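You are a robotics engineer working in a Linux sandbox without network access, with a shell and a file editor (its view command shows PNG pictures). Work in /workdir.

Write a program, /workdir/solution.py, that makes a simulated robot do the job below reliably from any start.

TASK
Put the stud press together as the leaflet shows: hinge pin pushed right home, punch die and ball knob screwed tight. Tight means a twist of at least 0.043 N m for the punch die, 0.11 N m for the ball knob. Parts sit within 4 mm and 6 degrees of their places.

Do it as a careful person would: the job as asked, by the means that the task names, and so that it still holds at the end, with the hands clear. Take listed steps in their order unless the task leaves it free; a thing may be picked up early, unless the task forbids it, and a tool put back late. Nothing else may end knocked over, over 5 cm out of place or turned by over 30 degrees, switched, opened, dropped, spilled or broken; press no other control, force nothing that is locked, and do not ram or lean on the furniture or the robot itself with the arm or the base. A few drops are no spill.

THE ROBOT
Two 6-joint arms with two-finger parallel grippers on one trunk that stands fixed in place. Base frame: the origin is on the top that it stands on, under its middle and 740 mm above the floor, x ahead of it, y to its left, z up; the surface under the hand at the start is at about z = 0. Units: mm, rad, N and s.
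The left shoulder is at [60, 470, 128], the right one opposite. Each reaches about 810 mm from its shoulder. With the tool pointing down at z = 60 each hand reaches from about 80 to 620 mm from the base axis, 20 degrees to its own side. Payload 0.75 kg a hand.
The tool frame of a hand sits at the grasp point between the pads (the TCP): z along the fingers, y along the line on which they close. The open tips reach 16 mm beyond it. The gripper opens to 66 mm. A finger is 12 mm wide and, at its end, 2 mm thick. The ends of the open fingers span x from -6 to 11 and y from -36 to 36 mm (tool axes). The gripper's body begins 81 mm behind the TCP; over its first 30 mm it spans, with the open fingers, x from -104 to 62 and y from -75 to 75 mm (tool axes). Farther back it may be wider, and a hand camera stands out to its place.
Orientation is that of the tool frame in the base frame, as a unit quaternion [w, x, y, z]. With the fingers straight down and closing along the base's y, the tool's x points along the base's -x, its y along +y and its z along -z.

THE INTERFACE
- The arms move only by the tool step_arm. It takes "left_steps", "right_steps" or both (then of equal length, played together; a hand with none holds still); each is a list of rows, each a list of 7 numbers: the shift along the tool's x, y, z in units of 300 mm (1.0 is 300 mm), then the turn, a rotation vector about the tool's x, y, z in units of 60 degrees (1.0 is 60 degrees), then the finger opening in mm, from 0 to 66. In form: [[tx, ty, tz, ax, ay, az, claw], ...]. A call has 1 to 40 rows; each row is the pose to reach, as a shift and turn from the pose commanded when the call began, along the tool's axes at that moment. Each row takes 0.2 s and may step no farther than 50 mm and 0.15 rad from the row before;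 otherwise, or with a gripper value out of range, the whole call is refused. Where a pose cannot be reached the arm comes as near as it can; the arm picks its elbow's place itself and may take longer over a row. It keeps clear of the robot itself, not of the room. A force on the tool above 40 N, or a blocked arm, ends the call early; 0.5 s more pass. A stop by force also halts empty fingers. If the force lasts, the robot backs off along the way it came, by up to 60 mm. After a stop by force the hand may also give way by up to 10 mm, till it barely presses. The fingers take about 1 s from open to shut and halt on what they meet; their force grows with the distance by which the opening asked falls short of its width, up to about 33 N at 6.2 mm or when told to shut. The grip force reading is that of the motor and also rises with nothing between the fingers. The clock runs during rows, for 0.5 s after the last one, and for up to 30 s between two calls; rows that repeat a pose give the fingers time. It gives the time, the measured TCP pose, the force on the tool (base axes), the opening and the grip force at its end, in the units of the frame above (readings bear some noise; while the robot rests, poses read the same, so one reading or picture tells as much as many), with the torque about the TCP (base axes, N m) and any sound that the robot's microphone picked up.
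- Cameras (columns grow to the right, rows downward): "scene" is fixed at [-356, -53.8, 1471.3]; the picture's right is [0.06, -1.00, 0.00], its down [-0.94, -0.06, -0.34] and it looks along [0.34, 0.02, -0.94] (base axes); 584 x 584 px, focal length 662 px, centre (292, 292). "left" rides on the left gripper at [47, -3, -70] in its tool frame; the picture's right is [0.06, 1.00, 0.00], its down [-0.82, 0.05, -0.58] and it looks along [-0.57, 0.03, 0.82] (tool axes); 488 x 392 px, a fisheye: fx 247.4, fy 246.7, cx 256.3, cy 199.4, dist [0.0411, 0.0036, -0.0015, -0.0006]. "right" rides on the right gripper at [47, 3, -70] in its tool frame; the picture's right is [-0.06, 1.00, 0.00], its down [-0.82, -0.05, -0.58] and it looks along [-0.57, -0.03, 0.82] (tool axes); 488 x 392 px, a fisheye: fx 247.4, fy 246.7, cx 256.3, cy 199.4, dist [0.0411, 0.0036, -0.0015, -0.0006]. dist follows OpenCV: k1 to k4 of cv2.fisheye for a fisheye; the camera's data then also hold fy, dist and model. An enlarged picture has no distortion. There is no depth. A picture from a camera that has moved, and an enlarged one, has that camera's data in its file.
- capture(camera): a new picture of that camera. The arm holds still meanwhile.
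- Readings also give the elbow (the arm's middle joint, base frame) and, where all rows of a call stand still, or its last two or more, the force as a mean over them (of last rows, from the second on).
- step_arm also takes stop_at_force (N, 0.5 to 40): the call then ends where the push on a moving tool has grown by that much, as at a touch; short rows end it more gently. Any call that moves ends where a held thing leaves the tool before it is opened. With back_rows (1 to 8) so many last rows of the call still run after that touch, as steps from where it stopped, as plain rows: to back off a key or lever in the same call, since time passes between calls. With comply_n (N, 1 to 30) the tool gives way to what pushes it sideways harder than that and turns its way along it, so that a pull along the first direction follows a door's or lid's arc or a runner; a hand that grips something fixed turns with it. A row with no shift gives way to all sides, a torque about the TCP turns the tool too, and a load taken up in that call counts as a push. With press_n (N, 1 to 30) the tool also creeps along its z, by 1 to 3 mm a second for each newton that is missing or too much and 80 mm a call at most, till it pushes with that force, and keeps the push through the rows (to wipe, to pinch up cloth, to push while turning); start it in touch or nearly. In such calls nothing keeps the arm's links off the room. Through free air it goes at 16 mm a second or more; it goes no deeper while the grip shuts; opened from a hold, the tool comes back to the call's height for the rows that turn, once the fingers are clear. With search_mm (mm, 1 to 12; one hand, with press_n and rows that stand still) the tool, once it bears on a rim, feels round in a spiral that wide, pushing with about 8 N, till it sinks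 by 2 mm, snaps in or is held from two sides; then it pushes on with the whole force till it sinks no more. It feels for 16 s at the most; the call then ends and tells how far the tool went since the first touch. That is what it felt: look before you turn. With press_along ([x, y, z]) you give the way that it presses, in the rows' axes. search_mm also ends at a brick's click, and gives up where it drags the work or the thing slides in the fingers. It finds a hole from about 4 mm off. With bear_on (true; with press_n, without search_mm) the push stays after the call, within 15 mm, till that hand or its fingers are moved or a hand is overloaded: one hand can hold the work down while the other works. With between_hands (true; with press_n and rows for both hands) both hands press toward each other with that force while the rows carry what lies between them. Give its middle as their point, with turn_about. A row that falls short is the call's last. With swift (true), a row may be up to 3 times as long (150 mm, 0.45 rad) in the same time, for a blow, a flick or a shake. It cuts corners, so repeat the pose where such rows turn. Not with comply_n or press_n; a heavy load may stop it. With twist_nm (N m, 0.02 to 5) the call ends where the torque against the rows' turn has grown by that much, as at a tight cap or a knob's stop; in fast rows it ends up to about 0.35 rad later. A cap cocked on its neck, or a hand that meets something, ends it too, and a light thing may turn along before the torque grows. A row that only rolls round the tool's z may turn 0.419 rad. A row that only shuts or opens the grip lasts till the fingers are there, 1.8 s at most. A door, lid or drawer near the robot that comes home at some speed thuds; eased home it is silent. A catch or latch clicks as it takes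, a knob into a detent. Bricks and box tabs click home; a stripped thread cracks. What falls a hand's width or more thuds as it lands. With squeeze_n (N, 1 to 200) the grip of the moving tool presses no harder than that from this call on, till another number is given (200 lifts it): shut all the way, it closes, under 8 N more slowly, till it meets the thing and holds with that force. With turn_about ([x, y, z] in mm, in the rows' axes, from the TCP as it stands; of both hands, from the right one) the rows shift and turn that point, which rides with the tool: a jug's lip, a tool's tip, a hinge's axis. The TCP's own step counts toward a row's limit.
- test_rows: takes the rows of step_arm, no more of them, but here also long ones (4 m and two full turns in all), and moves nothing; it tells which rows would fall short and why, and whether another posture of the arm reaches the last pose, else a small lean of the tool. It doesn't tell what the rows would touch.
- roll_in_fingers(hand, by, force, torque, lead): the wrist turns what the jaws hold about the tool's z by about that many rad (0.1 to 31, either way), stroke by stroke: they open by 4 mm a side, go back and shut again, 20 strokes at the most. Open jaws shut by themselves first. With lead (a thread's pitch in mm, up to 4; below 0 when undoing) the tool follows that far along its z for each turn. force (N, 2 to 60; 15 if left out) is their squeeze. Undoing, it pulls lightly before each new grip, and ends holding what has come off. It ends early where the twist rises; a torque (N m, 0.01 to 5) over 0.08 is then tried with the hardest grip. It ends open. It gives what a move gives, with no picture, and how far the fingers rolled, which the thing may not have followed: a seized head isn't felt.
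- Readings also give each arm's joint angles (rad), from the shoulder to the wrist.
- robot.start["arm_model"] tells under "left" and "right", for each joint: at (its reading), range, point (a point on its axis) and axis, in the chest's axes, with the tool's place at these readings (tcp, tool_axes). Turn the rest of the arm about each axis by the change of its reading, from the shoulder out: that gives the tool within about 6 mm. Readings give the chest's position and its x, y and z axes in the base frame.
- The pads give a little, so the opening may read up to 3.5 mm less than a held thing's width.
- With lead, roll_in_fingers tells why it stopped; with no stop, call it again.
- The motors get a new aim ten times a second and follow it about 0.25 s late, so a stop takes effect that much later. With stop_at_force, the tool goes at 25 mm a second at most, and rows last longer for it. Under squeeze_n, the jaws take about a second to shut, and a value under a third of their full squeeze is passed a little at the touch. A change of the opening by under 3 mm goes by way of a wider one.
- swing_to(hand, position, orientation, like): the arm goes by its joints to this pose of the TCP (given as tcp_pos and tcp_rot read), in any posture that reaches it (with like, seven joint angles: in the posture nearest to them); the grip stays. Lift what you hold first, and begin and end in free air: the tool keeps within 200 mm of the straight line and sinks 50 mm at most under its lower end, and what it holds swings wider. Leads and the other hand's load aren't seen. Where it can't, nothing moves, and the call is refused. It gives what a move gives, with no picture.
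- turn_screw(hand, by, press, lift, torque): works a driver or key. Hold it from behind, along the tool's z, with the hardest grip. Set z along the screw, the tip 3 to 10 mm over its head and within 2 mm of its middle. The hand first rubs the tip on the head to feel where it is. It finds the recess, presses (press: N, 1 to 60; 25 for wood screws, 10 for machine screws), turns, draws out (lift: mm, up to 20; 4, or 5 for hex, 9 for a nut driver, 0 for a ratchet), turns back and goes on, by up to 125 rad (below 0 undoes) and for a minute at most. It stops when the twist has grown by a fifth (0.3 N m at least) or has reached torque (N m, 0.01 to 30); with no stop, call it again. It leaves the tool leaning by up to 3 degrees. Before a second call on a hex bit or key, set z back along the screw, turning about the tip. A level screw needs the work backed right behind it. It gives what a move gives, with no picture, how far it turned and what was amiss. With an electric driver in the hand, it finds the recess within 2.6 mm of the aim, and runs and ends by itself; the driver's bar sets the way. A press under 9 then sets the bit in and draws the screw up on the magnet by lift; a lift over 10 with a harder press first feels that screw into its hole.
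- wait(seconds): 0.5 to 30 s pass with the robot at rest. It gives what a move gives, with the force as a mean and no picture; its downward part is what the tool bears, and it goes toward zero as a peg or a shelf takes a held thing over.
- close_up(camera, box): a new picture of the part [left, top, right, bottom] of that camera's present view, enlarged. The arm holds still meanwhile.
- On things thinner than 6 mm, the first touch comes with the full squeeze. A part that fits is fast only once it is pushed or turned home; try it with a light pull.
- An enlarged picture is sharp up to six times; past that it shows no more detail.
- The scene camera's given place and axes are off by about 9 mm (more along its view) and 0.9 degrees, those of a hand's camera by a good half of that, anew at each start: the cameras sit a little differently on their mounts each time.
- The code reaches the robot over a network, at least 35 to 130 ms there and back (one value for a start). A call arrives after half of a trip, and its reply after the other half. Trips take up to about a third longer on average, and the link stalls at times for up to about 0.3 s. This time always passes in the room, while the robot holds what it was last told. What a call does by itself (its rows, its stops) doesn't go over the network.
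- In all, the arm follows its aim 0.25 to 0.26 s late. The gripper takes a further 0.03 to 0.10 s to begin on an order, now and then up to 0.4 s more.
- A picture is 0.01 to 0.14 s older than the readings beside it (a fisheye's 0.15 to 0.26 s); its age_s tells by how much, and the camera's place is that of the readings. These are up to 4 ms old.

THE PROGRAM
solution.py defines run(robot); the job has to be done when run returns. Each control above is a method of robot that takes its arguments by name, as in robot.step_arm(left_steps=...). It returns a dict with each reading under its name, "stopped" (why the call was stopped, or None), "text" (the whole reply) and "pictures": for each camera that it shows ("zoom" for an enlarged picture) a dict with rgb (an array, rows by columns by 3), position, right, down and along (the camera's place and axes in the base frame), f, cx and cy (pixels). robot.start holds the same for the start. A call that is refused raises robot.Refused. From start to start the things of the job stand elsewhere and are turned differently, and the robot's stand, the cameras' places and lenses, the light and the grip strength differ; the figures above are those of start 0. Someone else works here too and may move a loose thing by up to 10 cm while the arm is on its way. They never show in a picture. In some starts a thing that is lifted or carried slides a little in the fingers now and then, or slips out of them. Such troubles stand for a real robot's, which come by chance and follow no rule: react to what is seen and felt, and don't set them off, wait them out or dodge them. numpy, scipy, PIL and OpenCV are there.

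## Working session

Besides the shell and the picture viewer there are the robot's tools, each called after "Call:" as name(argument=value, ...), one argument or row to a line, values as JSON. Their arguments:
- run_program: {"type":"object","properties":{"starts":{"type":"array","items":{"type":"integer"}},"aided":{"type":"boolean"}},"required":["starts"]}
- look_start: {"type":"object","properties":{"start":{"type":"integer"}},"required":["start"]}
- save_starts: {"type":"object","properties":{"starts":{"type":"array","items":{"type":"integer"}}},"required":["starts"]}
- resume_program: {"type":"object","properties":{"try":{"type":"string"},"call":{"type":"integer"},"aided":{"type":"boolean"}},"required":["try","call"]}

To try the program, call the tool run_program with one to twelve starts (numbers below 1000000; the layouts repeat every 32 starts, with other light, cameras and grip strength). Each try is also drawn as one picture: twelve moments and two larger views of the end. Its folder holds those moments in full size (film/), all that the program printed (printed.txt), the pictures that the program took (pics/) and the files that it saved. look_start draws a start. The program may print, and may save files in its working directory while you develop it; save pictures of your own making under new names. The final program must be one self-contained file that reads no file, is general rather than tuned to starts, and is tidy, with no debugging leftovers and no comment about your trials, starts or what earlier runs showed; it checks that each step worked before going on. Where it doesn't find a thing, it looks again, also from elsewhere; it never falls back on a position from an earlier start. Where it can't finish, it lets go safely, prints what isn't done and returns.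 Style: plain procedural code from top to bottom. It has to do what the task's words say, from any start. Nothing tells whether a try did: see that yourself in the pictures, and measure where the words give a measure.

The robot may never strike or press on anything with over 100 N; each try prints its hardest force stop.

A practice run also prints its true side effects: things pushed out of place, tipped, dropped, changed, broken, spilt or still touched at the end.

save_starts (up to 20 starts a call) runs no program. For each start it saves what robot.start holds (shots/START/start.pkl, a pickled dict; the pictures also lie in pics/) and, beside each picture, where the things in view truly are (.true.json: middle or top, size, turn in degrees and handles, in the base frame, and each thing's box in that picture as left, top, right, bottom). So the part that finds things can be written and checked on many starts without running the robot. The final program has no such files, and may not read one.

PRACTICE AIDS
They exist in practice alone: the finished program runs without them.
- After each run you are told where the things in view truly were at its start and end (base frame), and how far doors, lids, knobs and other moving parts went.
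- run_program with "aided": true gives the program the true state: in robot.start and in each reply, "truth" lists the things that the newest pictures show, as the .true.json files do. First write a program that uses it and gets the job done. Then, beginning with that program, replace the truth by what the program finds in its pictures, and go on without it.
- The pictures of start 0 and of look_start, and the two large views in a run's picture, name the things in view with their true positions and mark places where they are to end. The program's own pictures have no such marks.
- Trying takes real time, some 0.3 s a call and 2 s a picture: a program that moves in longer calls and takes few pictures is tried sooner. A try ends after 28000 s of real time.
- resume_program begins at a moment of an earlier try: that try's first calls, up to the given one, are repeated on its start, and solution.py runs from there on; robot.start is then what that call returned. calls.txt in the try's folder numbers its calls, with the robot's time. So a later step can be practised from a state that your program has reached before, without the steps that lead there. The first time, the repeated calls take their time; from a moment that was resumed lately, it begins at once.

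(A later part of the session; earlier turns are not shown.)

```bash
cd /workdir; cat src/f_motion.py src/i_hold.py
```

```text
# ---------------------------------------------------------------- moving

class Setback(Exception):
    """A step did not work out."""


link = SimpleNamespace(robot=None, dice=np.random.default_rng(0))


def take_readings(reply):
    for hand, arm in arms.items():
        arm.q = motor_angles(hand, reply)
        arm.goal = getattr(arm, "goal", arm.q)
        arm.gap, arm.squeeze = reply[hand + "_finger_gap"], reply[hand + "_finger_force"]
        arm.force, arm.torque = np.array(reply[hand + "_contact_force"]), np.array(reply[hand + "_torque"])
    return reply


def send(hand, rows, **options):
    """Moves one arm, and makes sure that both hands still have what they held."""
    reply, mover = take_readings(link.robot.step_arm(**{hand + "_steps": rows}, **options)), arms[hand]
    if reply["stopped"]:
        mover.goal, mover.play = mover.q, np.zeros(6)
    for side, arm in arms.items():
        told = side == hand and "left the tool" in (reply["stopped"] or "")
        if arm.held and (told or arm.gap < arm.width - 5):
            name, arm.held = arm.held, None
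            mover.goal = mover.goal if reply["stopped"] else mover.q
            mislaid[name] = tool_pose(side) @ arm.grip
            raise Setback(f"the {name} slipped out of the {side} hand")
    return reply


def give(hand, q):
    """How far each joint sags under the arm's weight, and half the width of the band in which friction holds it."""
    elbow, wrist, T = arm_points(hand, q)
    fore, tool = unit(wrist - elbow), T[:3, 2]
    wrist_loads = -np.cross([fore, unit(np.cross(fore, tool)), tool], 6.4 * tool - 1.6 * T[:3, 0])[:, 2]
    elbow, wrist, tip = (np.array([elbow, wrist, T[:3, 3]]) - SHOULDER[hand]) @ heading(q[0]) / 1000
    upper, lower = 0.7 * elbow + 1.2 * wrist + 0.5 * tip, 1.2 * wrist + 0.5 * tip - 1.7 * elbow
    sag = np.array([0, 24 * upper, 20 * lower, *wrist_loads])
    band = np.array([5.0, 3.0 + 10 * abs(upper), 4.8 + 6 * abs(lower), 3.0, 2.6, 5.0])
    return sag / 1000, band * arms[hand].drag / 1000


def motor_aim(hand, q, play):
    """What the motors must be told, to stand at q with their friction taken up by so much."""
    sag, band = give(hand, q)
    return q - sag + play * band


def rows_between(start, poses, opening):
    steps = inv(start) @ poses
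    return np.column_stack([steps[:, :3, 3] / 300, rotvec(steps) / (60 * DEG), [opening] * len(steps)]).tolist()


def drive(hand, path, opening=None, rest=0, lean=False, **options):
    """Leads the motors through the postures of `path`, one a row, making up for each joint's sag and friction.

    The path counts from where the arm stands; with `lean`, from where it was last sent,
    so that a push on something stays on.
    """
    arm = arms[hand]
    arm.opening = float(np.clip(arm.opening if opening is None else opening, 0, 66))
    if not lean:
        arm.play = np.clip(arm.play + 0.6 * (arm.goal - arm.q) / give(hand, arm.q)[1], -1, 1)
        arm.goal = arm.q
    aims, play, path = [motor_aim(hand, arm.goal, arm.play)], arm.play, list(path) or [arm.goal if lean else arm.q]
    for q in path + path[-1:] * rest:
        play, arm.goal = np.clip(play + (q - arm.goal) / 5e-4, -1, 1), q
        aim = motor_aim(hand, q, play)
        step = offset(ideal_pose(hand, aims[-1]), ideal_pose(hand, aim))
        aims += list(np.linspace(aims[-1], aim, int(max(norm(step[:3]) / 46, norm(step[3:]) / 0.138)) + 2)[1:])
    arm.play, arm.swing, poses = play, play - arm.play, ideal_pose(hand, np.array(aims))
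    for first in range(0, len(poses) - 1, 40):
        reply = send(hand, rows_between(poses[first], poses[first + 1:first + 41], arm.opening), **options)
        if reply["stopped"]:
            break
    return reply


def relax(hand):
    """Takes the strain off the arm without moving it: each motor aims at the middle of its friction."""
    arm = arms[hand]
    poses = ideal_pose(hand, np.linspace(motor_aim(hand, arm.goal, arm.play), motor_aim(hand, arm.q, 0), 3))
    arm.goal, arm.play = arm.q, np.zeros(6)
    send(hand, rows_between(poses[0], poses[1:], arm.opening))


def pushing(hand, T, force, point):
    """The posture to aim at, so that the soft arm has its tool at T and pushes with this force (N) at this point."""
    q = exact_joints(hand, T)
    rates = carry(point - T[:3, 3]) @ chain_pose(hand, q, arms[hand].errors)[1][:, JOINT_LINKS]
    return q + force @ rates[:3] / 1000 / STIFFNESS


def load_of(hand):
    return (arms[hand].held, arms[hand].grip) if arms[hand].held else None


def paced(hand, corners, solids):
    """Rows along straight lines in joint space that start and end gently and pass the solids slowly."""
    fine = np.vstack([corners[:1]] + [np.linspace(a, b, 41)[1:] for a, b in zip(corners, corners[1:])])
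    poses = ideal_pose(hand, fine)
    steps = offset(poses[:-1], poses[1:])
    cost = np.max([norm(steps[:, :3]) / 38, norm(steps[:, 3:]) / 0.115, np.abs(np.diff(fine, axis=0)).max(1) / 0.17], 0)
    cost *= 1 + 2 * ramp(clearance(hand, fine[1:], solids, load=load_of(hand)), 30, 12)
    done = np.append(0, np.cumsum(cost + 1e-9))
    count = int(done[-1] + 2.2)
    speed = np.minimum(np.minimum(np.arange(count) + 1, count - np.arange(count)) / 2.5, 1)
    marks = np.cumsum(speed) / speed.sum() * done[-1]
    return np.stack([np.interp(marks, done, column) for column in fine.T], 1)


def side_step(hand, q):
    """A random posture near q, mostly higher up or drawn back."""
    dice, T = link.dice, ideal_pose(hand, q)
    kind, size = dice.integers(5), dice.uniform(0.3, 1.5)
    if kind == 0:
        return ideal_joints(hand, moved(back(T, 50 * size), z=dice.uniform(0, 30)))
    if kind == 1:
        return ideal_joints(hand, moved(T, *size * dice.normal((0, 0, 60), 30)))
    if kind == 2:
        return q + size * dice.normal((0, -0.15, 0, 0, 0, 0), 0.04)
    if kind == 3:
        return q + size * dice.normal((0, -0.1, 0, 0, 0, 0), (0.12, 0.12, 0.15, 0.3, 0.3, 0.5))
    return q + (dice.uniform(JOINT_LOW, JOINT_HIGH) - q) * 0.3 * size


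def find_route(hand, start, end, solids):
    """Corners of a way through joint space that keeps clear of the solids, or None."""
    room = min(joint_room(hand, start), 0) - 0.03
    ends = clearance(hand, [start, end], solids, load=load_of(hand))
    scale, margin = np.array([600, 600, 500, 220, 220, 110]), 22

    def free(a, b):
        q = np.linspace(a, b, int(norm((b - a) * scale) / 16) + 2)
        need = [gap - 2 + 0.004 * margin * np.maximum(norm((q - tip) * scale) - 25, 0) for gap, tip in zip(ends, (start, end))]
        need = np.minimum(np.minimum(*need), margin)
        return np.all(joint_room(hand, q) > room) and all(
            np.all(clearance(hand, q[part], solids, load=load_of(hand)) > need[part])
            for part in (slice(None, None, -4), slice(None)))

    if free(start, end):
        return [start, end]
    trees = [[[start]], [[end]]]
    for count in range(900):
        margin = 22 - count / 75
        grown, facing = trees[count % 2], trees[1 - count % 2]
        base = grown[link.dice.integers(len(grown))]
        q = side_step(hand, base[-1])
        if free(base[-1], q):
            grown.append(base + [q])
            for branch in sorted(facing, key=lambda way: norm((way[-1] - q) * scale))[:2]:
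                if free(q, branch[-1]):
                    route = grown[-1] + branch[::-1]
                    route = route[::-1] if count % 2 else route
                    for i in range(len(route) - 2, 0, -1):
                        if free(route[i - 1], route[i + 1]):
                            del route[i]
                    return route
    return None


def go_to_best(hand, poses, cost, skip=(), opening=None, rest=0):
    """Travels through free air to the cheapest pose that there is a way to, and tells which it was."""
    solids = surroundings(hand, skip)
    arms[hand].opening = arms[hand].opening if opening is None else opening
    for i in np.argsort(cost)[:5]:
        route = np.isfinite(cost[i]) and find_route(hand, arms[hand].q, exact_joints(hand, poses[i]), solids)
        if route:
            reply = drive(hand, paced(hand, np.array(route), solids), rest=rest)
            if reply["stopped"]:
                raise Setback(f"the {hand} arm was stopped on its way: {reply['stopped']}")
            return i
    raise Setback(f"the {hand} arm has no free way")


def travel(hand, target, **options):
    go_to_best(hand, [target], [0], **options)


def line(hand, start, end, step, pivot=np.eye(4)):
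    """Postures in which a point of the tool goes straight from one pose to another."""
    a, b = start @ pivot, end @ pivot
    d = offset(a, b)
    count = int(max(norm(d[:3]) / step, norm(d[3:]) / min(0.1, step / 150))) + 1
    return [exact_joints(hand, between(a, b, (k + 1) / count) @ inv(pivot)) for k in range(count)]


def slide(hand, target, step=10.0, lean=False, pivot=np.eye(4), **options):
    """Goes straight to a pose, by so many mm a row."""
    start = tool_pose(hand, arms[hand].goal if lean else None)
    return drive(hand, line(hand, start, target, step, pivot), lean=lean, **options)


def settle(hand, target, within=0.8, tries=6, weights=(1, 1, 1), pivot=np.eye(4)):
    """Corrects the arm until a point of the tool rests at the target, leaving alone the joints that are right.

    From how far a joint falls short where it turns back, its friction is learnt.
    """
    arm = arms[hand]
    aim = exact_joints(hand, target)
    for left in range(tries, -1, -1):
        reached, rates = chain_pose(hand, arm.q, arm.errors)
        miss = offset(reached @ pivot, target @ pivot)
        there = norm(miss[:3] * weights) < within and norm(miss[3:]) < 0.012 * max(within, 1)
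        if there or not left:
            return there
        if norm(miss[:3]) > 6 or norm(miss[3:]) > 0.025 * max(within, 1):
            slide(hand, target, 4, pivot=pivot)
            continue
        rates = carry(reached[:3, :3] @ pivot[:3, 3]) @ rates[:, JOINT_LINKS] * np.append(weights, [60] * 3)[:, None]
        moving = np.abs(aim - arm.q) * norm(rates.T) > np.array([2.0, 2.0, 1.6, 0, 0, 0]) * within
        step = np.zeros(6)
        step[moving] = np.linalg.lstsq(rates[:, moving], rates @ (aim - arm.q), rcond=0.05)[0]
        step[np.abs(step) * norm(rates.T) < 0.3 * within] = 0
        drive(hand, np.linspace(arm.q, arm.q + np.clip(step, -0.06, 0.06), 3)[1:])
        short = np.clip((arm.goal - arm.q) / give(hand, arm.q)[1], -1, 1)
        arm.drag = np.clip(arm.drag * (1 + 0.12 * arm.swing * short), 0.5, 1.4)


def set_fingers(hand, opening, lean=False, **options):
    return drive(hand, [], opening, rest=2, lean=lean, **options)


def roll(hand, angle, step=0.4, **options):
    """Turns the wrist alone, by so many rad a row."""
    arm, count = arms[hand], min(int(abs(angle) / step) + 1, 40)
    rows = [[0, 0, 0, 0, 0, angle * (k + 1) / count / (60 * DEG), arm.opening] for k in range(count)]
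    reply = send(hand, rows, **options)
    if not reply["stopped"]:
        arm.goal, arm.play[5] = arm.goal + angle * np.eye(6)[5], 0
    return reply


def moved(T, x=0.0, y=0.0, z=0.0):
    """T shifted along the base's axes."""
    return shift(x, y, z) @ T


def back(T, distance):
    """T drawn back along its own z."""
    return T @ shift(0, 0, -distance)


def posture_cost(hand, q):
    """Grows toward the ends of the joints' ranges, a straight wrist and a stretched arm."""
    room = joint_room(hand, q)
    cost = 12 * ramp(room, 0.35, 0) ** 2 + 6 * ramp(q[..., 4], 0.7, 0.2) + 4 * ramp(q[..., 2], 1.2, 0.5)
    return np.where(room > 0, cost + 0.4 * np.abs(q[..., 3]) + 0.2 * np.abs(q[..., 5]), np.inf)


def rate_poses(hand, poses, solids, opening=None, load=None, want=15.0, need=2.0):
    """The cost of each row of poses that the arm has to pass in turn; infinite where it cannot."""
    q = rough_joints(hand, poses)
    cost = posture_cost(hand, q).max(1)
    cost[np.abs(np.diff(q, axis=1)).max((1, 2), initial=0) > 1.5] = np.inf
    cost[back(poses, HAND_LENGTH)[..., 2, 3].min(1) < 70] = np.inf
    gap = np.full(len(q), 30.0)
    for k in range(q.shape[1]):
        i = np.flatnonzero(np.isfinite(cost) & (gap > need))
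        if len(i):
            gap[i] = np.minimum(gap[i], clearance(hand, q[i, k], solids, opening, load))
    return np.where(gap > need, cost + 20 * ramp(gap, want, need) ** 2, np.inf)


def circle(hand, tool, axis, radius):
    """Leads the tool once round a small circle about the axis, and back to its middle."""
    spokes = (aimed(axis, (0.3, 0.5, 0.7)) @ SPINS[::3])[:, :3, 0]
    path = [exact_joints(hand, moved(tool, *radius * spoke)) for spoke in [*spokes, spokes[0], np.zeros(3)]]
    drive(hand, path, lean=True)


def park(hand):
    side = np.sign(SHOULDER[hand][1])
    spot_ = aimed(-EZ, -heading(-0.5 * side), (270, 360 * side, 300))
    if norm((spot_ - tool_pose(hand))[:3, 3]) > 25:
        travel(hand, spot_)


def park_both():
    for hand in HANDS:
        park(hand)


def nearer_hand(point):
    return min(HANDS, key=lambda hand: norm(SHOULDER[hand] - point))


# ---------------------------------------------------------------- taking and holding

def grasps_at(poses, width, shorts, rooms=(14,), price=0.0, askew=(0,)):
    """Ways to take a part where it is so wide, from tool poses in its axes.

    The TCP stays one of the `shorts` before the pose, and the fingers open by one of the `rooms` more than
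    the width. The first of each is the best. Fingers that come in so many degrees `askew` turn the part square.
    """
    return [SimpleNamespace(pose=back(T @ turn(EX, angle * DEG), short), grip=inv(back(T, short)), width=width,
                            opening=min(width + room, 66), price=price + 5 * (short - shorts[0]) + 0.7 * (rooms[0] - room))
            for T in poses for short in shorts for room in rooms for angle in askew]


def across(height, leans):
    """Tool poses at that height on a round part's axis. A lean above 0 has the camera on its upper side."""
    return shift(0, 0, height) @ turn(EY, np.pi + np.asarray(leans) * DEG)


def endwise(height, asides=(0,), spins=(0,)):
    """Tool poses at that height on a round part's axis, with the fingers closing along that axis."""
    return [standing(0, 0, height, spin * DEG) @ aimed(EX, side * EY) @ shift(aside - PAD_X, 0, 0)
            for side in (-1, 1) for spin in spins for aside in asides]


def flat_on(x, y, course, leans):
    """Tool poses across the lever where its bar runs so many degrees off its x, from either face and either way round."""
    return [standing(x, y, 0, (course + way) * DEG) @ turn(EX, face * DEG) @ turn(EY, lean * DEG)
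            for face in (180, 0) for way in (0, 180) for lean in leans]


ALL_ROUND, SIDE_ON = np.arange(-165, 181, 15), np.array([60, 75, 90, 105, 120, -60, -75, -90, -105, -120])
OFF_MIDDLE = [(64, 0, 0), (116, 22, 30), (50, 0, 0)]

# For each part: the hand that puts it in and its squeeze (N), how far it may swivel between the pads,
# the gaps (mm along its way) at which that hand needs room, the grasps that suit its place,
# and others that serve to shift it first.
PARTS = {
    "cup": SimpleNamespace(
        hand="left", squeeze=200, swivel=0.03, gaps=(0, 22),
        fitting=grasps_at(across(25.3, [-50, -55]), 22, (11,)),
        shifting=grasps_at(across(22, ALL_ROUND), 22, (8, 10, 13), (14, 8))
        + grasps_at(endwise(14.4), 28.8, (9, 13), (14, 8), 20)),
    "spring": SimpleNamespace(
        hand="left", squeeze=200, swivel=0.012, gaps=(0, 15),
        fitting=grasps_at(across(23, [-30, -45, 30, 45]), 22, (9,))
        + grasps_at(across(19, [-60, -75, 60, 75]), 22, (8,), price=4),
        shifting=grasps_at(across(15, ALL_ROUND), 22, (7, 9, 13), (14, 8))
        + grasps_at(endwise(15), 30, (8, 13), (14, 8), 20)),
    "ram": SimpleNamespace(
        hand="left", squeeze=200, swivel=0.1, gaps=(0, 45, 95),
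        fitting=grasps_at(across(91.7, [-30, -45, 30, 45]), 27, (9,), (17,))
        + grasps_at(across(91.7, [-60, 60]), 27, (8,), (17,), 4),
        shifting=grasps_at(across(91.7, [0, -30, 30, -45, 45, -60, 60]), 27, (8,))
        + grasps_at(across(58, SIDE_ON), 16, (7, 9, 12), (14, 8))
        + grasps_at([*across(14, [135, -135]), *across(40, SIDE_ON), *across(76, SIDE_ON)], 16, (8, 12), price=8)),
    "punch": SimpleNamespace(
        hand="left", squeeze=20, swivel=0.03, gaps=(0, 14),
        fitting=grasps_at(across(18, [100, 105, 110]), 15, (9, 10.5, 12)),
        shifting=grasps_at(across(16, ALL_ROUND), 15, (10, 11.5, 13.5), (14, 9))
        + grasps_at(endwise(15.3, (-3, 0, 3)), 29.7, (10, 12), (14, 8), 30)),
    "lever": SimpleNamespace(
        hand="right", squeeze=200, swivel=0.1, gaps=(0, 28),
        fitting=grasps_at(flat_on(95, 10, 30, [0]), 20, (5, 8, 12), (16,)),
        shifting=grasps_at(flat_on(95, 10, 30, [0]), 20, (5, 8, 12), (16,))
        + grasps_at(flat_on(95, 10, 30, [-45, -25, 25, 45]), 20, (8, 12), (16, 9), 20)
        + grasps_at([T for at in OFF_MIDDLE for T in flat_on(*at, [-45, -25, 0, 25, 45])], 19, (8, 12), price=25)
        + grasps_at([T for at in [(95, 10, 30), *OFF_MIDDLE] for T in flat_on(*at, [0])], 19, (7, 11), (16,), 30, (-22, 22))),
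    "pin": SimpleNamespace(
        hand="left", squeeze=200, swivel=0.1, gaps=(8, 45),
        fitting=grasps_at(across(48, [75, 82, 90, 97, 105, 112]), 15.7, (6, 8, 9.5, 11), (13, 8)),
        shifting=grasps_at(across(47, SIDE_ON), 15.7, (7, 9.5, 11), (13, 8))
        + grasps_at([*across(12, SIDE_ON), *across(25, SIDE_ON)], 7.8, (10, 12), price=12)
        + grasps_at(endwise(47.4, (-3, 3), (0, 5)), 17.6, (19,), (12,), 18)),
    "knob": SimpleNamespace(
        hand="right", squeeze=24, swivel=0.002, gaps=(0, 30),
        fitting=grasps_at(across(0, [0]), 32, (3,), (18, 11)),
        shifting=grasps_at(across(0, ALL_ROUND), 32, (3, 9), (18, 10))),
}


def spins_of(name):
    """The turns about its own axis that leave a part as it is."""
    return np.eye(4)[None] if name == "lever" else SPINS


def drawn_back(name, gaps):
    """The shifts, in a part's axes, back along the way by which it goes to its place."""
    return shift(0, gaps, 0) if name == "lever" else shift(0, 0, gaps)


def approach(tools):
    """Each tool pose with the poses that lead up to it."""
    return np.stack([tools, back(tools, 20), back(tools, 45)], 1)


def sunk_by(name, T):
    """How deep a part at T seems to lie in what is under it, up to 4 mm."""
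    edges, rises = MODELS[name]["edges"], np.arange(0, 4.5, 0.5)
    edges = edges[np.abs(edges[:, 3:6] @ T[2, :3]) < 0.7]
    edges = edges[np.argsort(apply(T, edges[:, :3])[:, 2] - edges[:, 12])[:len(edges) // 2]]
    edges = edges[::len(edges) // 60 + 1]
    gaps = distance_to(obstacles([name], False), apply(moved(T, z=rises), edges[:, :3]).reshape(-1, 3), 20)
    return rises[np.argmin(np.sum(gaps.reshape(len(rises), -1) < edges[:, 12] - 0.2, 1))]


def rate_grasp(hand, name, T, grasp, skip=(), need=0.5):
    """The cost of taking a part at T in this way, and the best tool pose for it.

    Where a part seems sunk into what it lies on, the hand will seem so too.
    """
    tools = T @ spins_of(name) @ grasp.pose
    ways = approach(moved(tools, z=sunk_by(name, T)))
    cost = rate_poses(hand, ways, obstacles([name, *skip]), grasp.opening, want=8, need=need)
    return cost.min() + grasp.price, tools[cost.argmin()]


def rate_place(hand, name, grip, width, gaps):
    """For each spin of a part held so: the tool poses at those gaps from its place, and their cost."""
    tools = place_of(name) @ spins_of(name)[:, None] @ drawn_back(name, np.array(gaps)) @ inv(grip)
    inside = {"ram": "spring", "punch": "ram", "knob": "lever"}.get(name)
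    return tools, rate_poses(hand, tools, surroundings(hand, [name, inside]), width + 8, want=9, need=-2)


def wrong_face(name, grasp):
    """Tells whether a grasp has the lever from the face that the pin has to come from."""
    return name == "lever" and grasp.pose[2, 2] > 0


def choose_grasp(name, T):
    """The best way to take a part at T so that it can be put in its place: cost, tool pose and grasp."""
    part, best = PARTS[name], (np.inf, None, None)
    for grasp in sorted(part.fitting, key=lambda grasp: grasp.price):
        cost, tool = rate_grasp(part.hand, name, T, grasp) if grasp.price < best[0] else (np.inf, None)
        if cost < best[0] and not wrong_face(name, grasp):
            cost += rate_place(part.hand, name, grasp.grip, grasp.width, part.gaps)[1].min()
        if cost < best[0]:
            best = cost, tool, grasp
    return best


def reach_in(hand, tool):
    """Brings the open fingers from just before a tool pose to it."""
    slide(hand, back(tool, 8), 10)
    settle(hand, back(tool, 8), 1.2, 3)
    slide(hand, tool, 4)
    settle(hand, tool, 1.0, 3)


def last_look(hand, name, tool, opening):
    """Stops just before a tool pose at a part, and corrects it by where the hand's own camera sees the part."""
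    model, T = MODELS[name], world[name]
    travel(hand, back(tool, 45), opening=opening)
    settle(hand, back(tool, 45), 2.5, 2)
    view = zoom(hand, apply(T, model["middle"]), model["radius"] + 12)
    shifts = grid(7, 1, facing(camera_pose(view), T[:3, 3]))
    seen, share = home_in(name, [view], [T], shifts, np.diag([2.5, 2.5, 1.2, 0.004, 0.004, 0.03]) ** 2, slack=0.3)
    if share < (0.3 if name in mounted else 0.45):
        raise Setback(f"the {name} is not where it was")
    return seen @ inv(T) @ tool, seen


def take(hand, name, tool, grasp):
    """Takes a part at about this tool pose."""
    tool, world[name] = last_look(hand, name, tool, grasp.opening)
    close_on(hand, name, tool, grasp)


def close_on(hand, name, tool, grasp):
    """Reaches in from just before a tool pose and closes the fingers on a part."""
    arm = arms[hand]
    arm.way_out, arm.wide = back(tool, 45), grasp.opening
    reach_in(hand, tool)
    miss = offset(np.eye(4), inv(tool_pose(hand)) @ tool)
    drive(hand, [], 0, rest=1, squeeze_n=PARTS[name].squeeze)
    if not -6 < arm.gap - grasp.width < 2.5:
        raise Setback(f"the fingers missed the {name}")
    arm.origin = world.pop(name)
    arm.grip = arm.sure_grip = nudge(np.eye(4), miss * (1, 0, 1, 0, 1, 0)) @ grasp.grip
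    arm.held, arm.width, arm.way_out = name, arm.gap, None


def held_pose(hand):
    return tool_pose(hand) @ arms[hand].grip


def open_up(hand):
    """Takes the strain off the arm and opens the fingers."""
    arm = arms[hand]
    relax(hand)
    if arm.held:
        world[arm.held], arm.held = held_pose(hand), None
    arm.way_out = back(tool_pose(hand), 40)
    set_fingers(hand, arm.wide)


def withdraw(hand):
    """Goes back to where the hand was last in free air."""
    arm = arms[hand]
    way_out, arm.way_out = arm.way_out, None
    if way_out is not None:
        slide(hand, way_out, 4 if arm.held else 8)


def let_go(hand):
    open_up(hand)
    withdraw(hand)


def anchored(views, name, askew=0.003):
    """The cameras' poses as the edges of a known thing in the views tell them, and how far off each may be."""
    T, doubt, cameras, slacks = world[name], np.diag([2.0] * 3 + [askew] * 3) ** 2, [], []
    for view in views:
        camera = camera_pose(view)
        aim = apply(camera, pixel_rays(view, np.array(view["rgb"].shape[1::-1]) / 2))
        seen, share = home_in(name, [view], [T], grid(4, 0.8, facing(camera, aim)), doubt, slack=0.01)
        sure = share > (0.3 if name == "lever" else 0.36) and norm((seen - T)[:3, 3]) < 3.8 + 1.7 * (share > 0.7)
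        cameras.append(T @ inv(seen) @ camera if sure else camera)
        slacks.append(0.15 if sure else 1.5)
    return cameras, slacks


def anchors_for(name, views):
    """The cameras, anchored on the thing that a part goes on. Where that is the lever, notes how it has swung."""
    if name != "knob":
        return anchored(views, "frame")
    place = place_of("lever")
    T, share = home_in("lever", views, place @ SWAYS, grid(6, 1.3, place @ STUD), np.diag([1.0] * 3 + [0.03] * 3) ** 2)
    if share > 0.3:
        world["lever"] = T
    return anchored(views, "lever")


def gauge(hand, views, swivel=None):
    """Measures in the views where the held part is, against the thing that it goes on. Returns the anchored cameras.

    One view leaves much in doubt, so it is always weighed against the last grip that was known for sure.
    Near the spring, whose coils look like its tip, the ram keeps the height that was measured before.
    """
    arm, tool = arms[hand], tool_pose(hand)
    anchors, swivel = anchors_for(arm.held, views), swivel or PARTS[arm.held].swivel
    axes = carry(tool[:3, :3] @ (arm.sure_grip[:3, 3] - 6 * EZ)) @ np.kron(np.eye(2), tool[:3, :3])
    free = np.array([1, 1, 0.1 if arm.held == "ram" and held_pose(hand)[2, 3] < HEAD_TOP + 42 else 1, 1, 1, 1])
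    doubt = axes @ np.diag([2.2, 1.3, 1.7, 0.002, swivel, 0.004]) ** 2 @ axes.T * np.outer(free, free)
    pivot, fits = tool @ shift(0, 0, 8), []
    for span, steps in ((4, (0, -1, 1)), (14, (0, -1, 1, -2, 2, -3.2, 3.2, -5, 5))):
        turns = turn(EY, 0.7 * swivel * np.array(steps if swivel > 0.01 else [0]))
        guesses = pivot @ turns @ inv(pivot) @ tool @ arm.sure_grip
        shifts = grid(span, 1.3, tool @ SIDEWAYS, (-3.9, -2.6, -1.3, 0, 1.3, 2.6, 3.9) if arm.held == "knob" else (-1.3, 0, 1.3))
        fits.append(home_in(arm.held, views, guesses, shifts * free[:3], doubt * (span / 4) ** 2, *anchors))
        if fits[0][1] > 0.75:
            break
    T, share = fits[-1] if fits[-1][1] > fits[0][1] + 0.1 else fits[0]
    if share < 0.25:
        raise Setback(f"the {arm.held} cannot be made out in the fingers")
    arm.grip = inv(tool) @ T
    arm.sure_grip = arm.grip if len(views) > 1 else arm.sure_grip
    return anchors
```

```bash
cd /workdir; cat src/e_things.py src/g_sight.py; grep -n "fit_ram" runs/053_start16/log.txt runs/053_start20/log.txt | head -4
```

```text
# ---------------------------------------------------------------- the things and the room

# The frame's axes: x to its front, y to its left, z up the ram's axis from the table.
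SIDEWAYS = aimed(-EY, EX)
ANVIL_TOP, HEAD_BOTTOM, HEAD_TOP = 35.1, 99.9, 149.7
HINGE = np.array([-53.6, 0.0, 198.3])
FRAME_MIDDLE = shift(-35, 0, 0)
CHEEK = [(-38, 148), arc(HINGE[0], HINGE[2], 12.9, 3, 177, 15), (-69.4, 148)]
FRAME = [prism([arc(37, 34, 18, 0, 90, 15), arc(-107, 34, 18, 90, 180, 15), arc(-107, -34, 18, 180, 270, 15),
                arc(37, -34, 18, 270, 360, 15)], 1.8, 15.4, bevel=2),
         prism([(-119.2, 12), (-48.9, 12), (-72, 35.8), (-74, 43.8), arc(-58, 92.1, 16, 180, 100, 20), (-16.3, 114),
                (-16.3, 149.4), arc(-81, 119.4, 30, 90, 175, 17)], -15.1, 15.1, SIDEWAYS, 1),
         rod(18.8, HEAD_BOTTOM, HEAD_TOP, bevel=0.6),
         prism(CHEEK, 5.4, 15.3, SIDEWAYS, 0.5), prism(CHEEK, -15.3, -5.4, SIDEWAYS, 0.5)]
FRAME_OUTLINE = shape(FRAME, 4, tint=blue)
FRAME_HOLES = [(5.4, shift(0, 0, ANVIL_TOP)), (8.4, shift(0, 0, HEAD_TOP)), (8.4, aimed(-EZ, EX, HEAD_BOTTOM * EZ))]
FRAME_HOLES += [(4.1, aimed(side * EY, EX, HINGE + side * 15.3 * EY)) for side in (-1, 1)]

# A round part's z is its axis, with the end that is low or goes in first at 0; the knob's 0 is its middle.
# Its `colours` each reach up to a height on that axis.
# The lever's origin is its eye; its x points to the bend and its y to the side to which it bends.
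STUD = aimed(heading(30 * DEG), EZ, (186.3, 62.7, 0))
LEVER = [arc(0, 0, 10.1, 90, 270, 15), (80.8, -10), (189.8, 56.6), (182.8, 68.8), (75.1, 10)]


def tray(x, y):
    """The floor and the rim of a tray with these half sizes."""
    rims = [((-x, -y), (4.5 - x, y)), ((x - 4.5, -y), (x, y)), ((-x, -y), (x, 4.5 - y)), ((-x, y - 4.5), (x, y))]
    return [block((-x, -y, 0), (x, y, 6))] + [block((*a, 0), (*b, 11)) for a, b in rims]


MODELS = {
    "frame": shape(FRAME + [rod(17.8, 15, ANVIL_TOP)], 2.5, FRAME_HOLES, inner=True),
    "cup": shape([rod(5, 0, 18, bevel=1.2), rod(11, 15, 28.8, bevel=0.8)], 1.5, inner=True, colours=[(brass, 99)]),
    "spring": shape([rod(11.1, 0, 30, bevel=1.2)], 1.5, [(8.8, shift(0, 0, 28.8)), (8.8, aimed(-EZ, EX, 1.2 * EZ))],
                    colours=[(grey, 99)]),
    "ram": shape([rod(8, 0, 88.5, bevel=0.8), rod(13.6, 87.7, 95.8, bevel=0.6)], 2, inner=True, colours=[(grey, 99)]),
    "punch": shape([rod(2.95, 1.2, 10, bevel=0.3), rod(2.1, 0.5, 2), rod(7.55, 9, 28.2, bevel=0.2), rod(5.8, 20, 30.2)], 1.2,
                   inner=True, colours=[(brass, 99)]),
    "pin": shape([rod(3.9, 0, 41, bevel=2), rod(7.85, 38.6, 56.2, bevel=0.6)], 1.5, inner=True,
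                 colours=[(shiny, 38), (dark, 99)]),
    "knob": shape([rod(16.6, -16.6, 16.6, bevel=16.59), rod(13, -10, 10), rod(8, -14, 14)], 1.5,
                  [(4.4, aimed(-EZ, EX, -14.4 * EZ))], ball=(16.6, 14.4), colours=[(red, 99)]),
    "lever": shape([prism(LEVER, -5, 5), rod(3.85, -1, 12, STUD, 1, 30)], 1.5,
                   [(4.2, shift(0, 0, 5)), (4.2, aimed(-EZ, EX, -5 * EZ))], inner=True, colours=[(grey, 99)]),
    "die tray": shape(tray(112.5, 80) + [block((-40, -60, 6), (80, 60, 46)), block((-95, -20, 6), (-65, 20, 14)),
                                        rod(7.5, 46, 58, shift(-15, -35, 0), 0.8)], 5,
                      [(8.4, shift(55, 35, 46)), (4.4, shift(55, -35, 46)), (7.9, shift(-80, 0, 14))], inner=True),
    "lever tray": shape(tray(140, 95) + [block((x - 5, -62, 6), (x + 5, 62, 18)) for x in (-50, 80)]
                        + [rod(3, 6, 18, shift(-92, 55, 0))], 6, inner=True),
    "leaflet": shape([prism([(0, 0), (193, 0), (147, 267), (140, 267)], -210, 210, SIDEWAYS)], 5,
                     tint=white),
}

TABLE = [block((-900, -1200, -300), (1200, 1200, 0))]
ROOM = [block((-900, 600, 0), (1200, 1200, 1500)), block((660, -1200, 0), (1200, 1200, 1500)),
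        rod(48, 0, 130), rod(38, 0, 1500), block((-120, -34, 0), (0, 34, 1500))]
ROOM += [rod(radius, 0, height, standing(*SHOULDER[hand][:2])) for hand in HANDS
         for radius, height in ((112, 25), (70, 170))]

# Until they are found, these things count as filling all the room that they may take.
UNSEEN = {"frame": [block((40, -150, 0), (350, 170, 215))], "die tray": [block((-100, 0, 0), (350, 420, 105))],
          "lever tray": [block((-100, -400, 0), (350, 0, 45))],
          "leaflet": [prism([(285, 0), (600, 0), (600, 270), (430, 270)], -360, 360, SIDEWAYS)]}

# Where each part belongs, in the frame's axes and in the leaflet's order. The lever rests on the ram.
LEVER_PLACE = shift(*HINGE) @ SIDEWAYS @ turn(EZ, -1.1 * DEG)
PLACES = {"cup": shift(0, 0, ANVIL_TOP - 15), "spring": shift(0, 0, HEAD_TOP), "ram": shift(0, 0, 92),
          "punch": aimed(-EZ, EX, 100.5 * EZ), "lever": LEVER_PLACE, "pin": aimed(EY, EX, HINGE - 23.3 * EY),
          "knob": LEVER_PLACE @ STUD @ shift(0, 0, 15)}

# The lever has play in its hinge, and may stand aside by so much.
SWAYS = turn(EY, np.array([0, -1.5, 1.5, -3, 3]) * DEG)

# The poses of the things that are known, the last poses of those that have gone, and the parts on the frame.
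world, mislaid, mounted = {}, {}, []


def note_frame(T):
    """Notes the frame's pose, and with it those of the parts on it."""
    world.update({name: T @ PLACES[name] for name in mounted}, frame=T)


def place_of(name):
    """Where a part belongs. The knob's place swings with the lever."""
    if name == "knob" and "lever" in mounted:
        return world["lever"] @ inv(LEVER_PLACE) @ PLACES[name]
    return world["frame"] @ PLACES[name]


def forget(name):
    """Notes that a thing is no longer where it was."""
    if name in world:
        mislaid[name] = world.pop(name)
    if name in mounted:
        mounted.remove(name)


def obstacles(skip=(), unseen=True):
    """The solids of the room and of the things on the table."""
    solids = ROOM + TABLE * ("table" not in skip)
    solids += [solid for name in UNSEEN if unseen and name not in world for solid in UNSEEN[name]]
    return solids + [solid for name, T in world.items() if name not in skip for solid in placed(MODELS[name]["solids"], T)]


# How far the middle of the fingers lies beside the TCP.
PAD_X = 2.5

# The hand's body as tapered rods in the tool's axes: two ends and two radii each.
BODY = [((-8, -62, -80), (-8, 62, -80), 15, 15), ((8, -62, -80), (8, 62, -80), 15, 15),
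        ((0, -42, -108), (0, 42, -108), 27, 27), ((0, 0, -125), (0, 0, -200), 36, 42),
        ((25, 0, -89), (51, 0, -87), 7, 14), ((-42, 0, -128), (-84, 0, -122), 18, 31)]


def hand_balls(opening):
    """Balls that fill the hand, in the tool's axes: middle and radius."""
    fingers = [((PAD_X + 3.8 * x, side * (opening / 2 + 1.2), 14), (PAD_X + 17 * x, side * (opening / 2 + 17), -55), 2, 10)
               for side in (-1, 1) for x in (-1, 0, 1)]
    balls = []
    for a, b, ra, rb in BODY + fingers:
        count = int(norm(np.subtract(a, b)) / (0.6 * (ra + rb))) + 2
        balls.append(np.linspace((*a, ra), (*b, rb), count))
    return np.vstack(balls)


def finger_solids(gap):
    """The two fingers, a little enlarged, in the tool's axes."""
    return [block((-6.5 - 0.28 * up, gap / 2 - 0.5, 17 - up), (6.5 + 0.28 * up, gap / 2 + 3 + 0.4 * up, 25 - up), T)
            for up in (8, 16, 24, 32, 40, 48, 56, 64, 72, 80) for T in standing(PAD_X, 0, 0, np.array([0, np.pi]))]


def limb_solid(a, b, radius):
    T = aimed(np.subtract(b, a), (0.3, 0.5, 0.7), a)
    return rod(radius, -0.85 * radius, norm(np.subtract(b, a)) + 0.85 * radius, T, 0.3 * radius)


def arm_solids(hand, skip=()):
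    """The arm where it stands, with what it holds."""
    arm = arms[hand]
    elbow, wrist, _ = arm_points(hand, arm.q + arm.errors[JOINT_LINKS])
    solids = [limb_solid(a, b, (ra + 2 * rb) / 3) for a, b, ra, rb in BODY] + finger_solids(arm.gap)
    if arm.held and arm.held not in skip:
        solids += placed(MODELS[arm.held]["solids"], arm.grip)
    return placed(solids, tool_pose(hand)) + [limb_solid(SHOULDER[hand], elbow, 42), limb_solid(elbow, wrist, 42)]


def other(hand):
    return HANDS[1 - HANDS.index(hand)]


def surroundings(hand, skip=()):
    return obstacles(skip) + ([] if other(hand) in skip else arm_solids(other(hand), skip))


def clearance(hand, q, solids, opening=None, load=None):
    """How far the arm keeps from the solids in each posture, up to 30 mm.

    `load` is the name of a held thing and its pose in the tool's axes.
    """
    elbow, wrist, T = arm_points(hand, np.atleast_2d(q) + arms[hand].errors[JOINT_LINKS])
    balls = hand_balls(arms[hand].opening if opening is None else opening)
    if load:
        rim = MODELS[load[0]]["edges"][:, :3]
        balls = np.vstack([balls, np.pad(apply(load[1], rim[::len(rim) // 60 + 1]), ((0, 0), (0, 1)))])
    share = np.linspace(0, 1, 8)[:, None]
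    links = [elbow[:, None] + (wrist - elbow)[:, None] * share,
             elbow[:, None] + (SHOULDER[hand] - elbow)[:, None] * share[1:4]]
    points = np.concatenate([apply(T, balls[:, :3])] + links, 1)
    radii = np.append(balls[:, 3], [42.0] * 11)
    gaps = np.zeros(points.shape[:2])
    for group, far in ((radii <= 10, 40), (radii > 10, 72)):
        gaps[:, group] = distance_to(solids, points[:, group].reshape(-1, 3), far).reshape(len(T), -1)
    return np.minimum((gaps - radii).min(1), 30)


# ---------------------------------------------------------------- looking, and learning the arms' errors

CAMERA = shift(47, 0, -70) @ turn(EY, -35 * DEG) @ turn(EZ, np.pi / 2)
ARM_NOISE = np.diag([0.25] * 3 + [0.0012] * 3) ** 2
survey = SimpleNamespace(sightings=[], stands=[], doubt=np.diag(np.tile(ARM_DOUBT, 2) ** 2))


def as_view(hand, picture):
    """A picture with the posture in which it was taken."""
    arm = arms[hand]
    told = pose(np.stack([picture["right"], picture["down"], picture["along"]], 1), picture["position"])
    lens = {key: picture[key] for key in ("f", "fy", "cx", "cy", "dist", "model") if key in picture}
    if not hasattr(arm, "mount"):
        arm.mount = inv(ideal_pose(hand, arm.q)) @ pose(rotation(rotvec(told)), told[:3, 3])
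        arm.lens, arm.size = lens, np.array(picture["rgb"].shape[1::-1])
    return dict(rgb=balanced(picture["rgb"], arm.greens), lens=lens, hand=hand, q=arm.q, gap=arm.gap)


def snap(hand):
    return as_view(hand, link.robot.capture(camera=hand)["pictures"][hand])


def zoom(hand, points, radius):
    """An enlarged picture of the balls round the points."""
    arm = arms[hand]
    X = apply(inv(tool_pose(hand) @ mount_pose(hand)), np.atleast_2d(points))
    uv, reach = project(dict(lens=arm.lens), X), arm.lens["f"] * radius / norm(X)[:, None]
    low, high = (uv - reach).min(0), (uv + reach).max(0)
    half = np.clip(max(high - low) / 2, 42, 190)
    middle = np.clip((low + high) / 2, half, arm.size - half)
    box = np.round([*middle - half, *middle + half]).tolist()
    return as_view(hand, link.robot.close_up(camera=hand, box=box)["pictures"]["zoom"])


def mount_pose(hand):
    return nudge(arms[hand].mount, arms[hand].errors[-6:])


def camera_pose(view):
    return tool_pose(view["hand"], view["q"]) @ mount_pose(view["hand"])


def camera_rates(view, point):
    """The camera's pose, and how each of the arm's errors moves a point that it sees."""
    T, rates = chain_pose(view["hand"], view["q"], arms[view["hand"]].errors)
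    camera = T @ mount_pose(view["hand"])
    from_camera = carry(point - camera[:3, 3])
    rates = np.hstack([carry(point - T[:3, 3]) @ rates, from_camera @ np.kron(np.eye(2), T[:3, :3])])
    both = np.zeros((6, len(survey.doubt)))
    first = HANDS.index(view["hand"]) * len(ARM_DOUBT)
    both[:, first:first + len(ARM_DOUBT)] = rates
    return camera, both, from_camera @ ARM_NOISE @ from_camera.T


def stand_rates(index):
    """How x, y and yaw of one of the frame's stands move it."""
    rates = np.zeros((6, len(survey.doubt)))
    rates[[0, 1, 5], 2 * len(ARM_DOUBT) + 3 * index + np.arange(3)] = 1
    return rates


def new_stand(T, mm, rad):
    """Notes that the frame now stands near T."""
    survey.stands.append(np.array([T[0, 3], T[1, 3], azimuth(T[:3, 0])]))
    survey.doubt = np.pad(survey.doubt, (0, 3))
    survey.doubt[-3:, -3:] = np.diag([mm, mm, rad]) ** 2
    note_frame(standing(T[0, 3], T[1, 3], 0, azimuth(T[:3, 0])))


def adjust():
    """Finds the errors of both arms and the frame's stands that explain all sightings best."""
    belief = 1 / np.append(np.tile(ARM_DOUBT, 2), [100, 100, 1] * len(survey.stands)) ** 2
    for _ in range(4):
        A = np.diag(belief)
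        b = -belief * np.pad(np.append(*(arms[hand].errors for hand in HANDS)), (0, 3 * len(survey.stands)))
        for seen in survey.sightings:
            x, y, yaw = survey.stands[seen["stand"]]
            T = standing(x, y, 0, yaw)
            camera, rates, noise = camera_rates(seen, T[:3, 3])
            rates = stand_rates(seen["stand"]) - rates
            miss = offset(T, camera @ seen["pose"])
            weight = np.linalg.solve(np.eye(6) + seen["gained"] @ noise, seen["gained"])
            weight = weight / (1 + seen.get("misfit", 0) / 30)
            A, b = A + rates.T @ weight @ rates, b + rates.T @ weight @ miss
            seen["terms"] = rates, miss, weight
        survey.doubt = np.linalg.inv(A)
        step = survey.doubt @ b
        for seen in survey.sightings:
            rates, miss, weight = seen.pop("terms")
            seen["misfit"] = (miss - rates @ step) @ weight @ (miss - rates @ step)
        for hand, part in zip(HANDS, step[:2 * len(ARM_DOUBT)].reshape(2, -1)):
            arms[hand].errors = arms[hand].errors + part
        survey.stands = list(survey.stands + step[2 * len(ARM_DOUBT):].reshape(-1, 3))
    x, y, yaw = survey.stands[-1]
    note_frame(standing(x, y, 0, yaw))


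def screens(view, skip=()):
    """What may hide a thing in the view: the fingers, what they hold, the other arm and the known things."""
    arm, solids = arms[view["hand"]], finger_solids(view["gap"])
    if arm.held and arm.held not in skip:
        solids += placed(MODELS[arm.held]["solids"], arm.grip)
    solids = placed(solids, tool_pose(view["hand"], view["q"])) + ROOM[2:]
    for name, T in world.items():
        if name not in skip:
            solids += placed(MODELS[name]["solids"], T)
    return solids + arm_solids(other(view["hand"]), skip)


def outline_score(view, camera, tinted, model, T, shifts, reach):
    """For T moved by each shift: how much more of the tint lies just inside its outline than outside."""
    points, _, out = contour(model, apply(inv(T), camera[:3, 3]))
    every = len(points) // 100 + 1
    points, out = apply(T, points[::every]), out[::every] @ T[:3, :3].T
    sides = points + shifts[:, None] + np.reshape([-reach, reach], (2, 1, 1, 1)) * out
    uv = project(view, apply(inv(camera), sides.reshape(-1, 3)).reshape(sides.shape))
    inside, outside = sample(tinted, uv)
    return np.mean((inside - outside) * in_picture(view, uv[1]), -1)


def grid(span, pitch, T=np.eye(4), levels=(0,)):
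    """Shifts that cover a square in the xy plane of T, at each of the levels."""
    steps = np.arange(-(span // pitch), span // pitch + 1) * pitch
    return np.stack(np.meshgrid(steps, steps, levels), -1).reshape(-1, 3) @ T[:3, :3].T


def facing(camera, point):
    """A pose whose xy plane lies across the camera's line of sight to the point."""
    return aimed(point - camera[:3, 3], (0.3, 0.5, 0.7))


def outline_search(view, model, guesses, span):
    """Each guess shifted over the table to where its outline suits the model's tint best; the best first."""
    camera, tinted = camera_pose(view), cv2.GaussianBlur(model["tint"](view["rgb"]), (0, 0), 2.0)
    found = []
    for T in guesses:
        for shifts, reach in ((grid(span, 10), 6.3), (grid(16, 4), 4.3)):
            scores = outline_score(view, camera, tinted, model, T, shifts, reach)
            T = moved(T, *shifts[scores.argmax()])
        found.append((scores.max(), T))
    return [T for _, T in sorted(found, key=lambda item: -item[0])]


def fit_frame(view, T):
    """Fits the frame's outline in the view, starting from T. Returns a sighting."""
    camera, rates, noise = camera_rates(view, T[:3, 3])
    rates = stand_rates(len(survey.stands) - 1) - rates
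    doubt = 2 * (rates @ survey.doubt @ rates.T + noise)
    middle = apply(T, (-40, 0, 100))
    spread = np.sqrt(np.trace((carry(middle - T[:3, 3]) @ doubt @ carry(middle - T[:3, 3]).T)[:3, :3]))
    if spread > 4:
        shifts = grid(min(2 * spread, 45), 3, facing(camera, middle))
        tinted = cv2.GaussianBlur(blue(view["rgb"]), (0, 0), 1.5)
        T = moved(T, *shifts[outline_score(view, camera, tinted, FRAME_OUTLINE, T, shifts, 4).argmax()])
    reaches = [reach for reach in (11, 8, 6, 6, 4) if reach < 2 * spread + 3] + [3, 2.5, 1.5]
    T, gained, share = fit_edges([view], [camera], [screens(view, ["frame"])], FRAME_OUTLINE, T, doubt, reaches)
    miss = offset(world["frame"], T)
    surprise = miss @ gained @ np.linalg.solve(np.eye(6) + doubt @ gained, miss)
    return dict(hand=view["hand"], q=view["q"], pose=inv(camera) @ T, gained=gained, share=share,
                stand=len(survey.stands) - 1, good=share > 0.6 and surprise < 25)


def sight_frame(view):
    """Learns from the frame's outline in the view. Tells whether it was where it should be."""
    seen = fit_frame(view, world["frame"])
    if seen["good"]:
        survey.sightings.append(seen)
        adjust()
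    return seen["good"]


def search_frame(view, guesses, span):
    """Looks for the frame round the guesses and, if it is there, takes that as its stand."""
    new_stand(guesses[0], 20, 0.12)
    fits = []
    for T in outline_search(view, FRAME_OUTLINE, guesses, span)[:6]:
        world["frame"] = T
        fits.append((fit_frame(view, T), T))
    seen, T = max(fits, key=lambda fit: fit[0]["share"] * fit[0]["good"])
    survey.stands[-1][:] = T[0, 3], T[1, 3], azimuth(T[:3, 0])
    if seen["good"] and seen["share"] > 0.7:
        survey.sightings.append(seen)
        adjust()
        return True
    del world["frame"]
    return False


def viewpoints(hand, target, distances, elevations, count=300, above=6.0):
    """Random tool poses whose camera shows the target so many degrees above its axis, and what each costs."""
    dice = link.dice
    rise = dice.uniform(*elevations, count) * DEG
    away = heading(dice.uniform(-np.pi, np.pi, count)) * np.cos(rise)[:, None] + np.outer(np.sin(rise), EZ)
    away[:, :2] += 0.3 * unit(SHOULDER[hand] - target)[..., :2] * np.cos(rise)[:, None]
    eyes = target + unit(away) * dice.uniform(*distances, (count, 1))
    poses = aimed(target - eyes, dice.normal(size=(count, 3)), eyes) @ turn(EX, -above * DEG) @ inv(CAMERA)
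    cost = rate_poses(hand, poses[:, None], surroundings(hand), load=load_of(hand), want=30, need=20)
    cost += 1.5 * np.abs(rough_joints(hand, poses) - arms[hand].q).max(1)
    return poses[np.isfinite(cost)], cost[np.isfinite(cost)]


def study_frame(hand, count):
    """Looks at the frame from the sides that tell most about the arm's errors. Tells how often it fitted."""
    fitted = 0
    for _ in range(count):
        middle = apply(world["frame"], (-40, 0, 100))
        poses, cost = viewpoints(hand, middle, (230, 300), (10, 65))
        for i, T in enumerate(poses):
            _, rates, noise = camera_rates(dict(hand=hand, q=rough_joints(hand, T)), middle)
            rates = stand_rates(len(survey.stands) - 1) - rates
            cost[i] -= 2.5 * np.linalg.slogdet(rates @ survey.doubt @ rates.T + 2 * noise)[1]
        go_to_best(hand, poses, cost, rest=2)
        fitted += sight_frame(snap(hand))
    return fitted


def find_frame(hand):
    """Looks at the middle of the table, from one side after another, until the frame is found."""
    world.pop("frame", None)
    guesses = standing(200, 0, 0, np.arange(0, 360, 10) * DEG) @ inv(FRAME_MIDDLE)
    for _ in range(6):
        go_to_best(hand, *viewpoints(hand, np.array([200, 0, 90]), (330, 380), (30, 50)), rest=2)
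        if search_frame(snap(hand), guesses, 140):
            return
    raise Setback("the frame was not found")


def find_leaflet():
    """Finds the leaflet's stand, so that the arms can keep clear of it."""
    model, guesses = MODELS["leaflet"], standing(350, 0, 0, np.arange(-20, 21, 4) * DEG)
    doubt, earlier = np.diag([10, 10, 1, 0.005, 0.005, 0.05]) ** 2, []
    for hand in HANDS * 3:
        poses, cost = viewpoints(hand, np.array([400, 0, 120]), (400, 480), (30, 60), 600, 12)
        go_to_best(hand, poses, cost + 0.05 * np.abs((poses @ CAMERA)[:, :2, 3] - (80, 0)).sum(1), rest=2)
        view = snap(hand)
        park(hand)
        fits = [fit_edges([view], [camera_pose(view)], [screens(view)], model, T, doubt, (12, 8, 6, 4, 3), 1.5)
                for T in outline_search(view, model, guesses, 170)[:3]]
        T, _, share = max(fits, key=lambda fit: fit[2])
        if share > 0.6 or share > 0.3 and any(norm(T[:3, 3] - spot_) < 8 for spot_ in earlier):
            world["leaflet"] = T
            return
        earlier.append(T[:3, 3])
    raise Setback("the leaflet was not found")
runs/053_start16/log.txt:120:[153 427s] >> fit_ram
runs/053_start16/log.txt:297:[388 662s]   !!! SETBACK the ram does not go in whole>fit_ram>thread_in>_sb
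runs/053_start16/log.txt:305:[407 697s] >> fit_ram
runs/053_start16/log.txt:318:[417 718s]   !!! SETBACK the spring has left its place whole>fit_ram>thread_in>line_up>follow_spring>_sb
```

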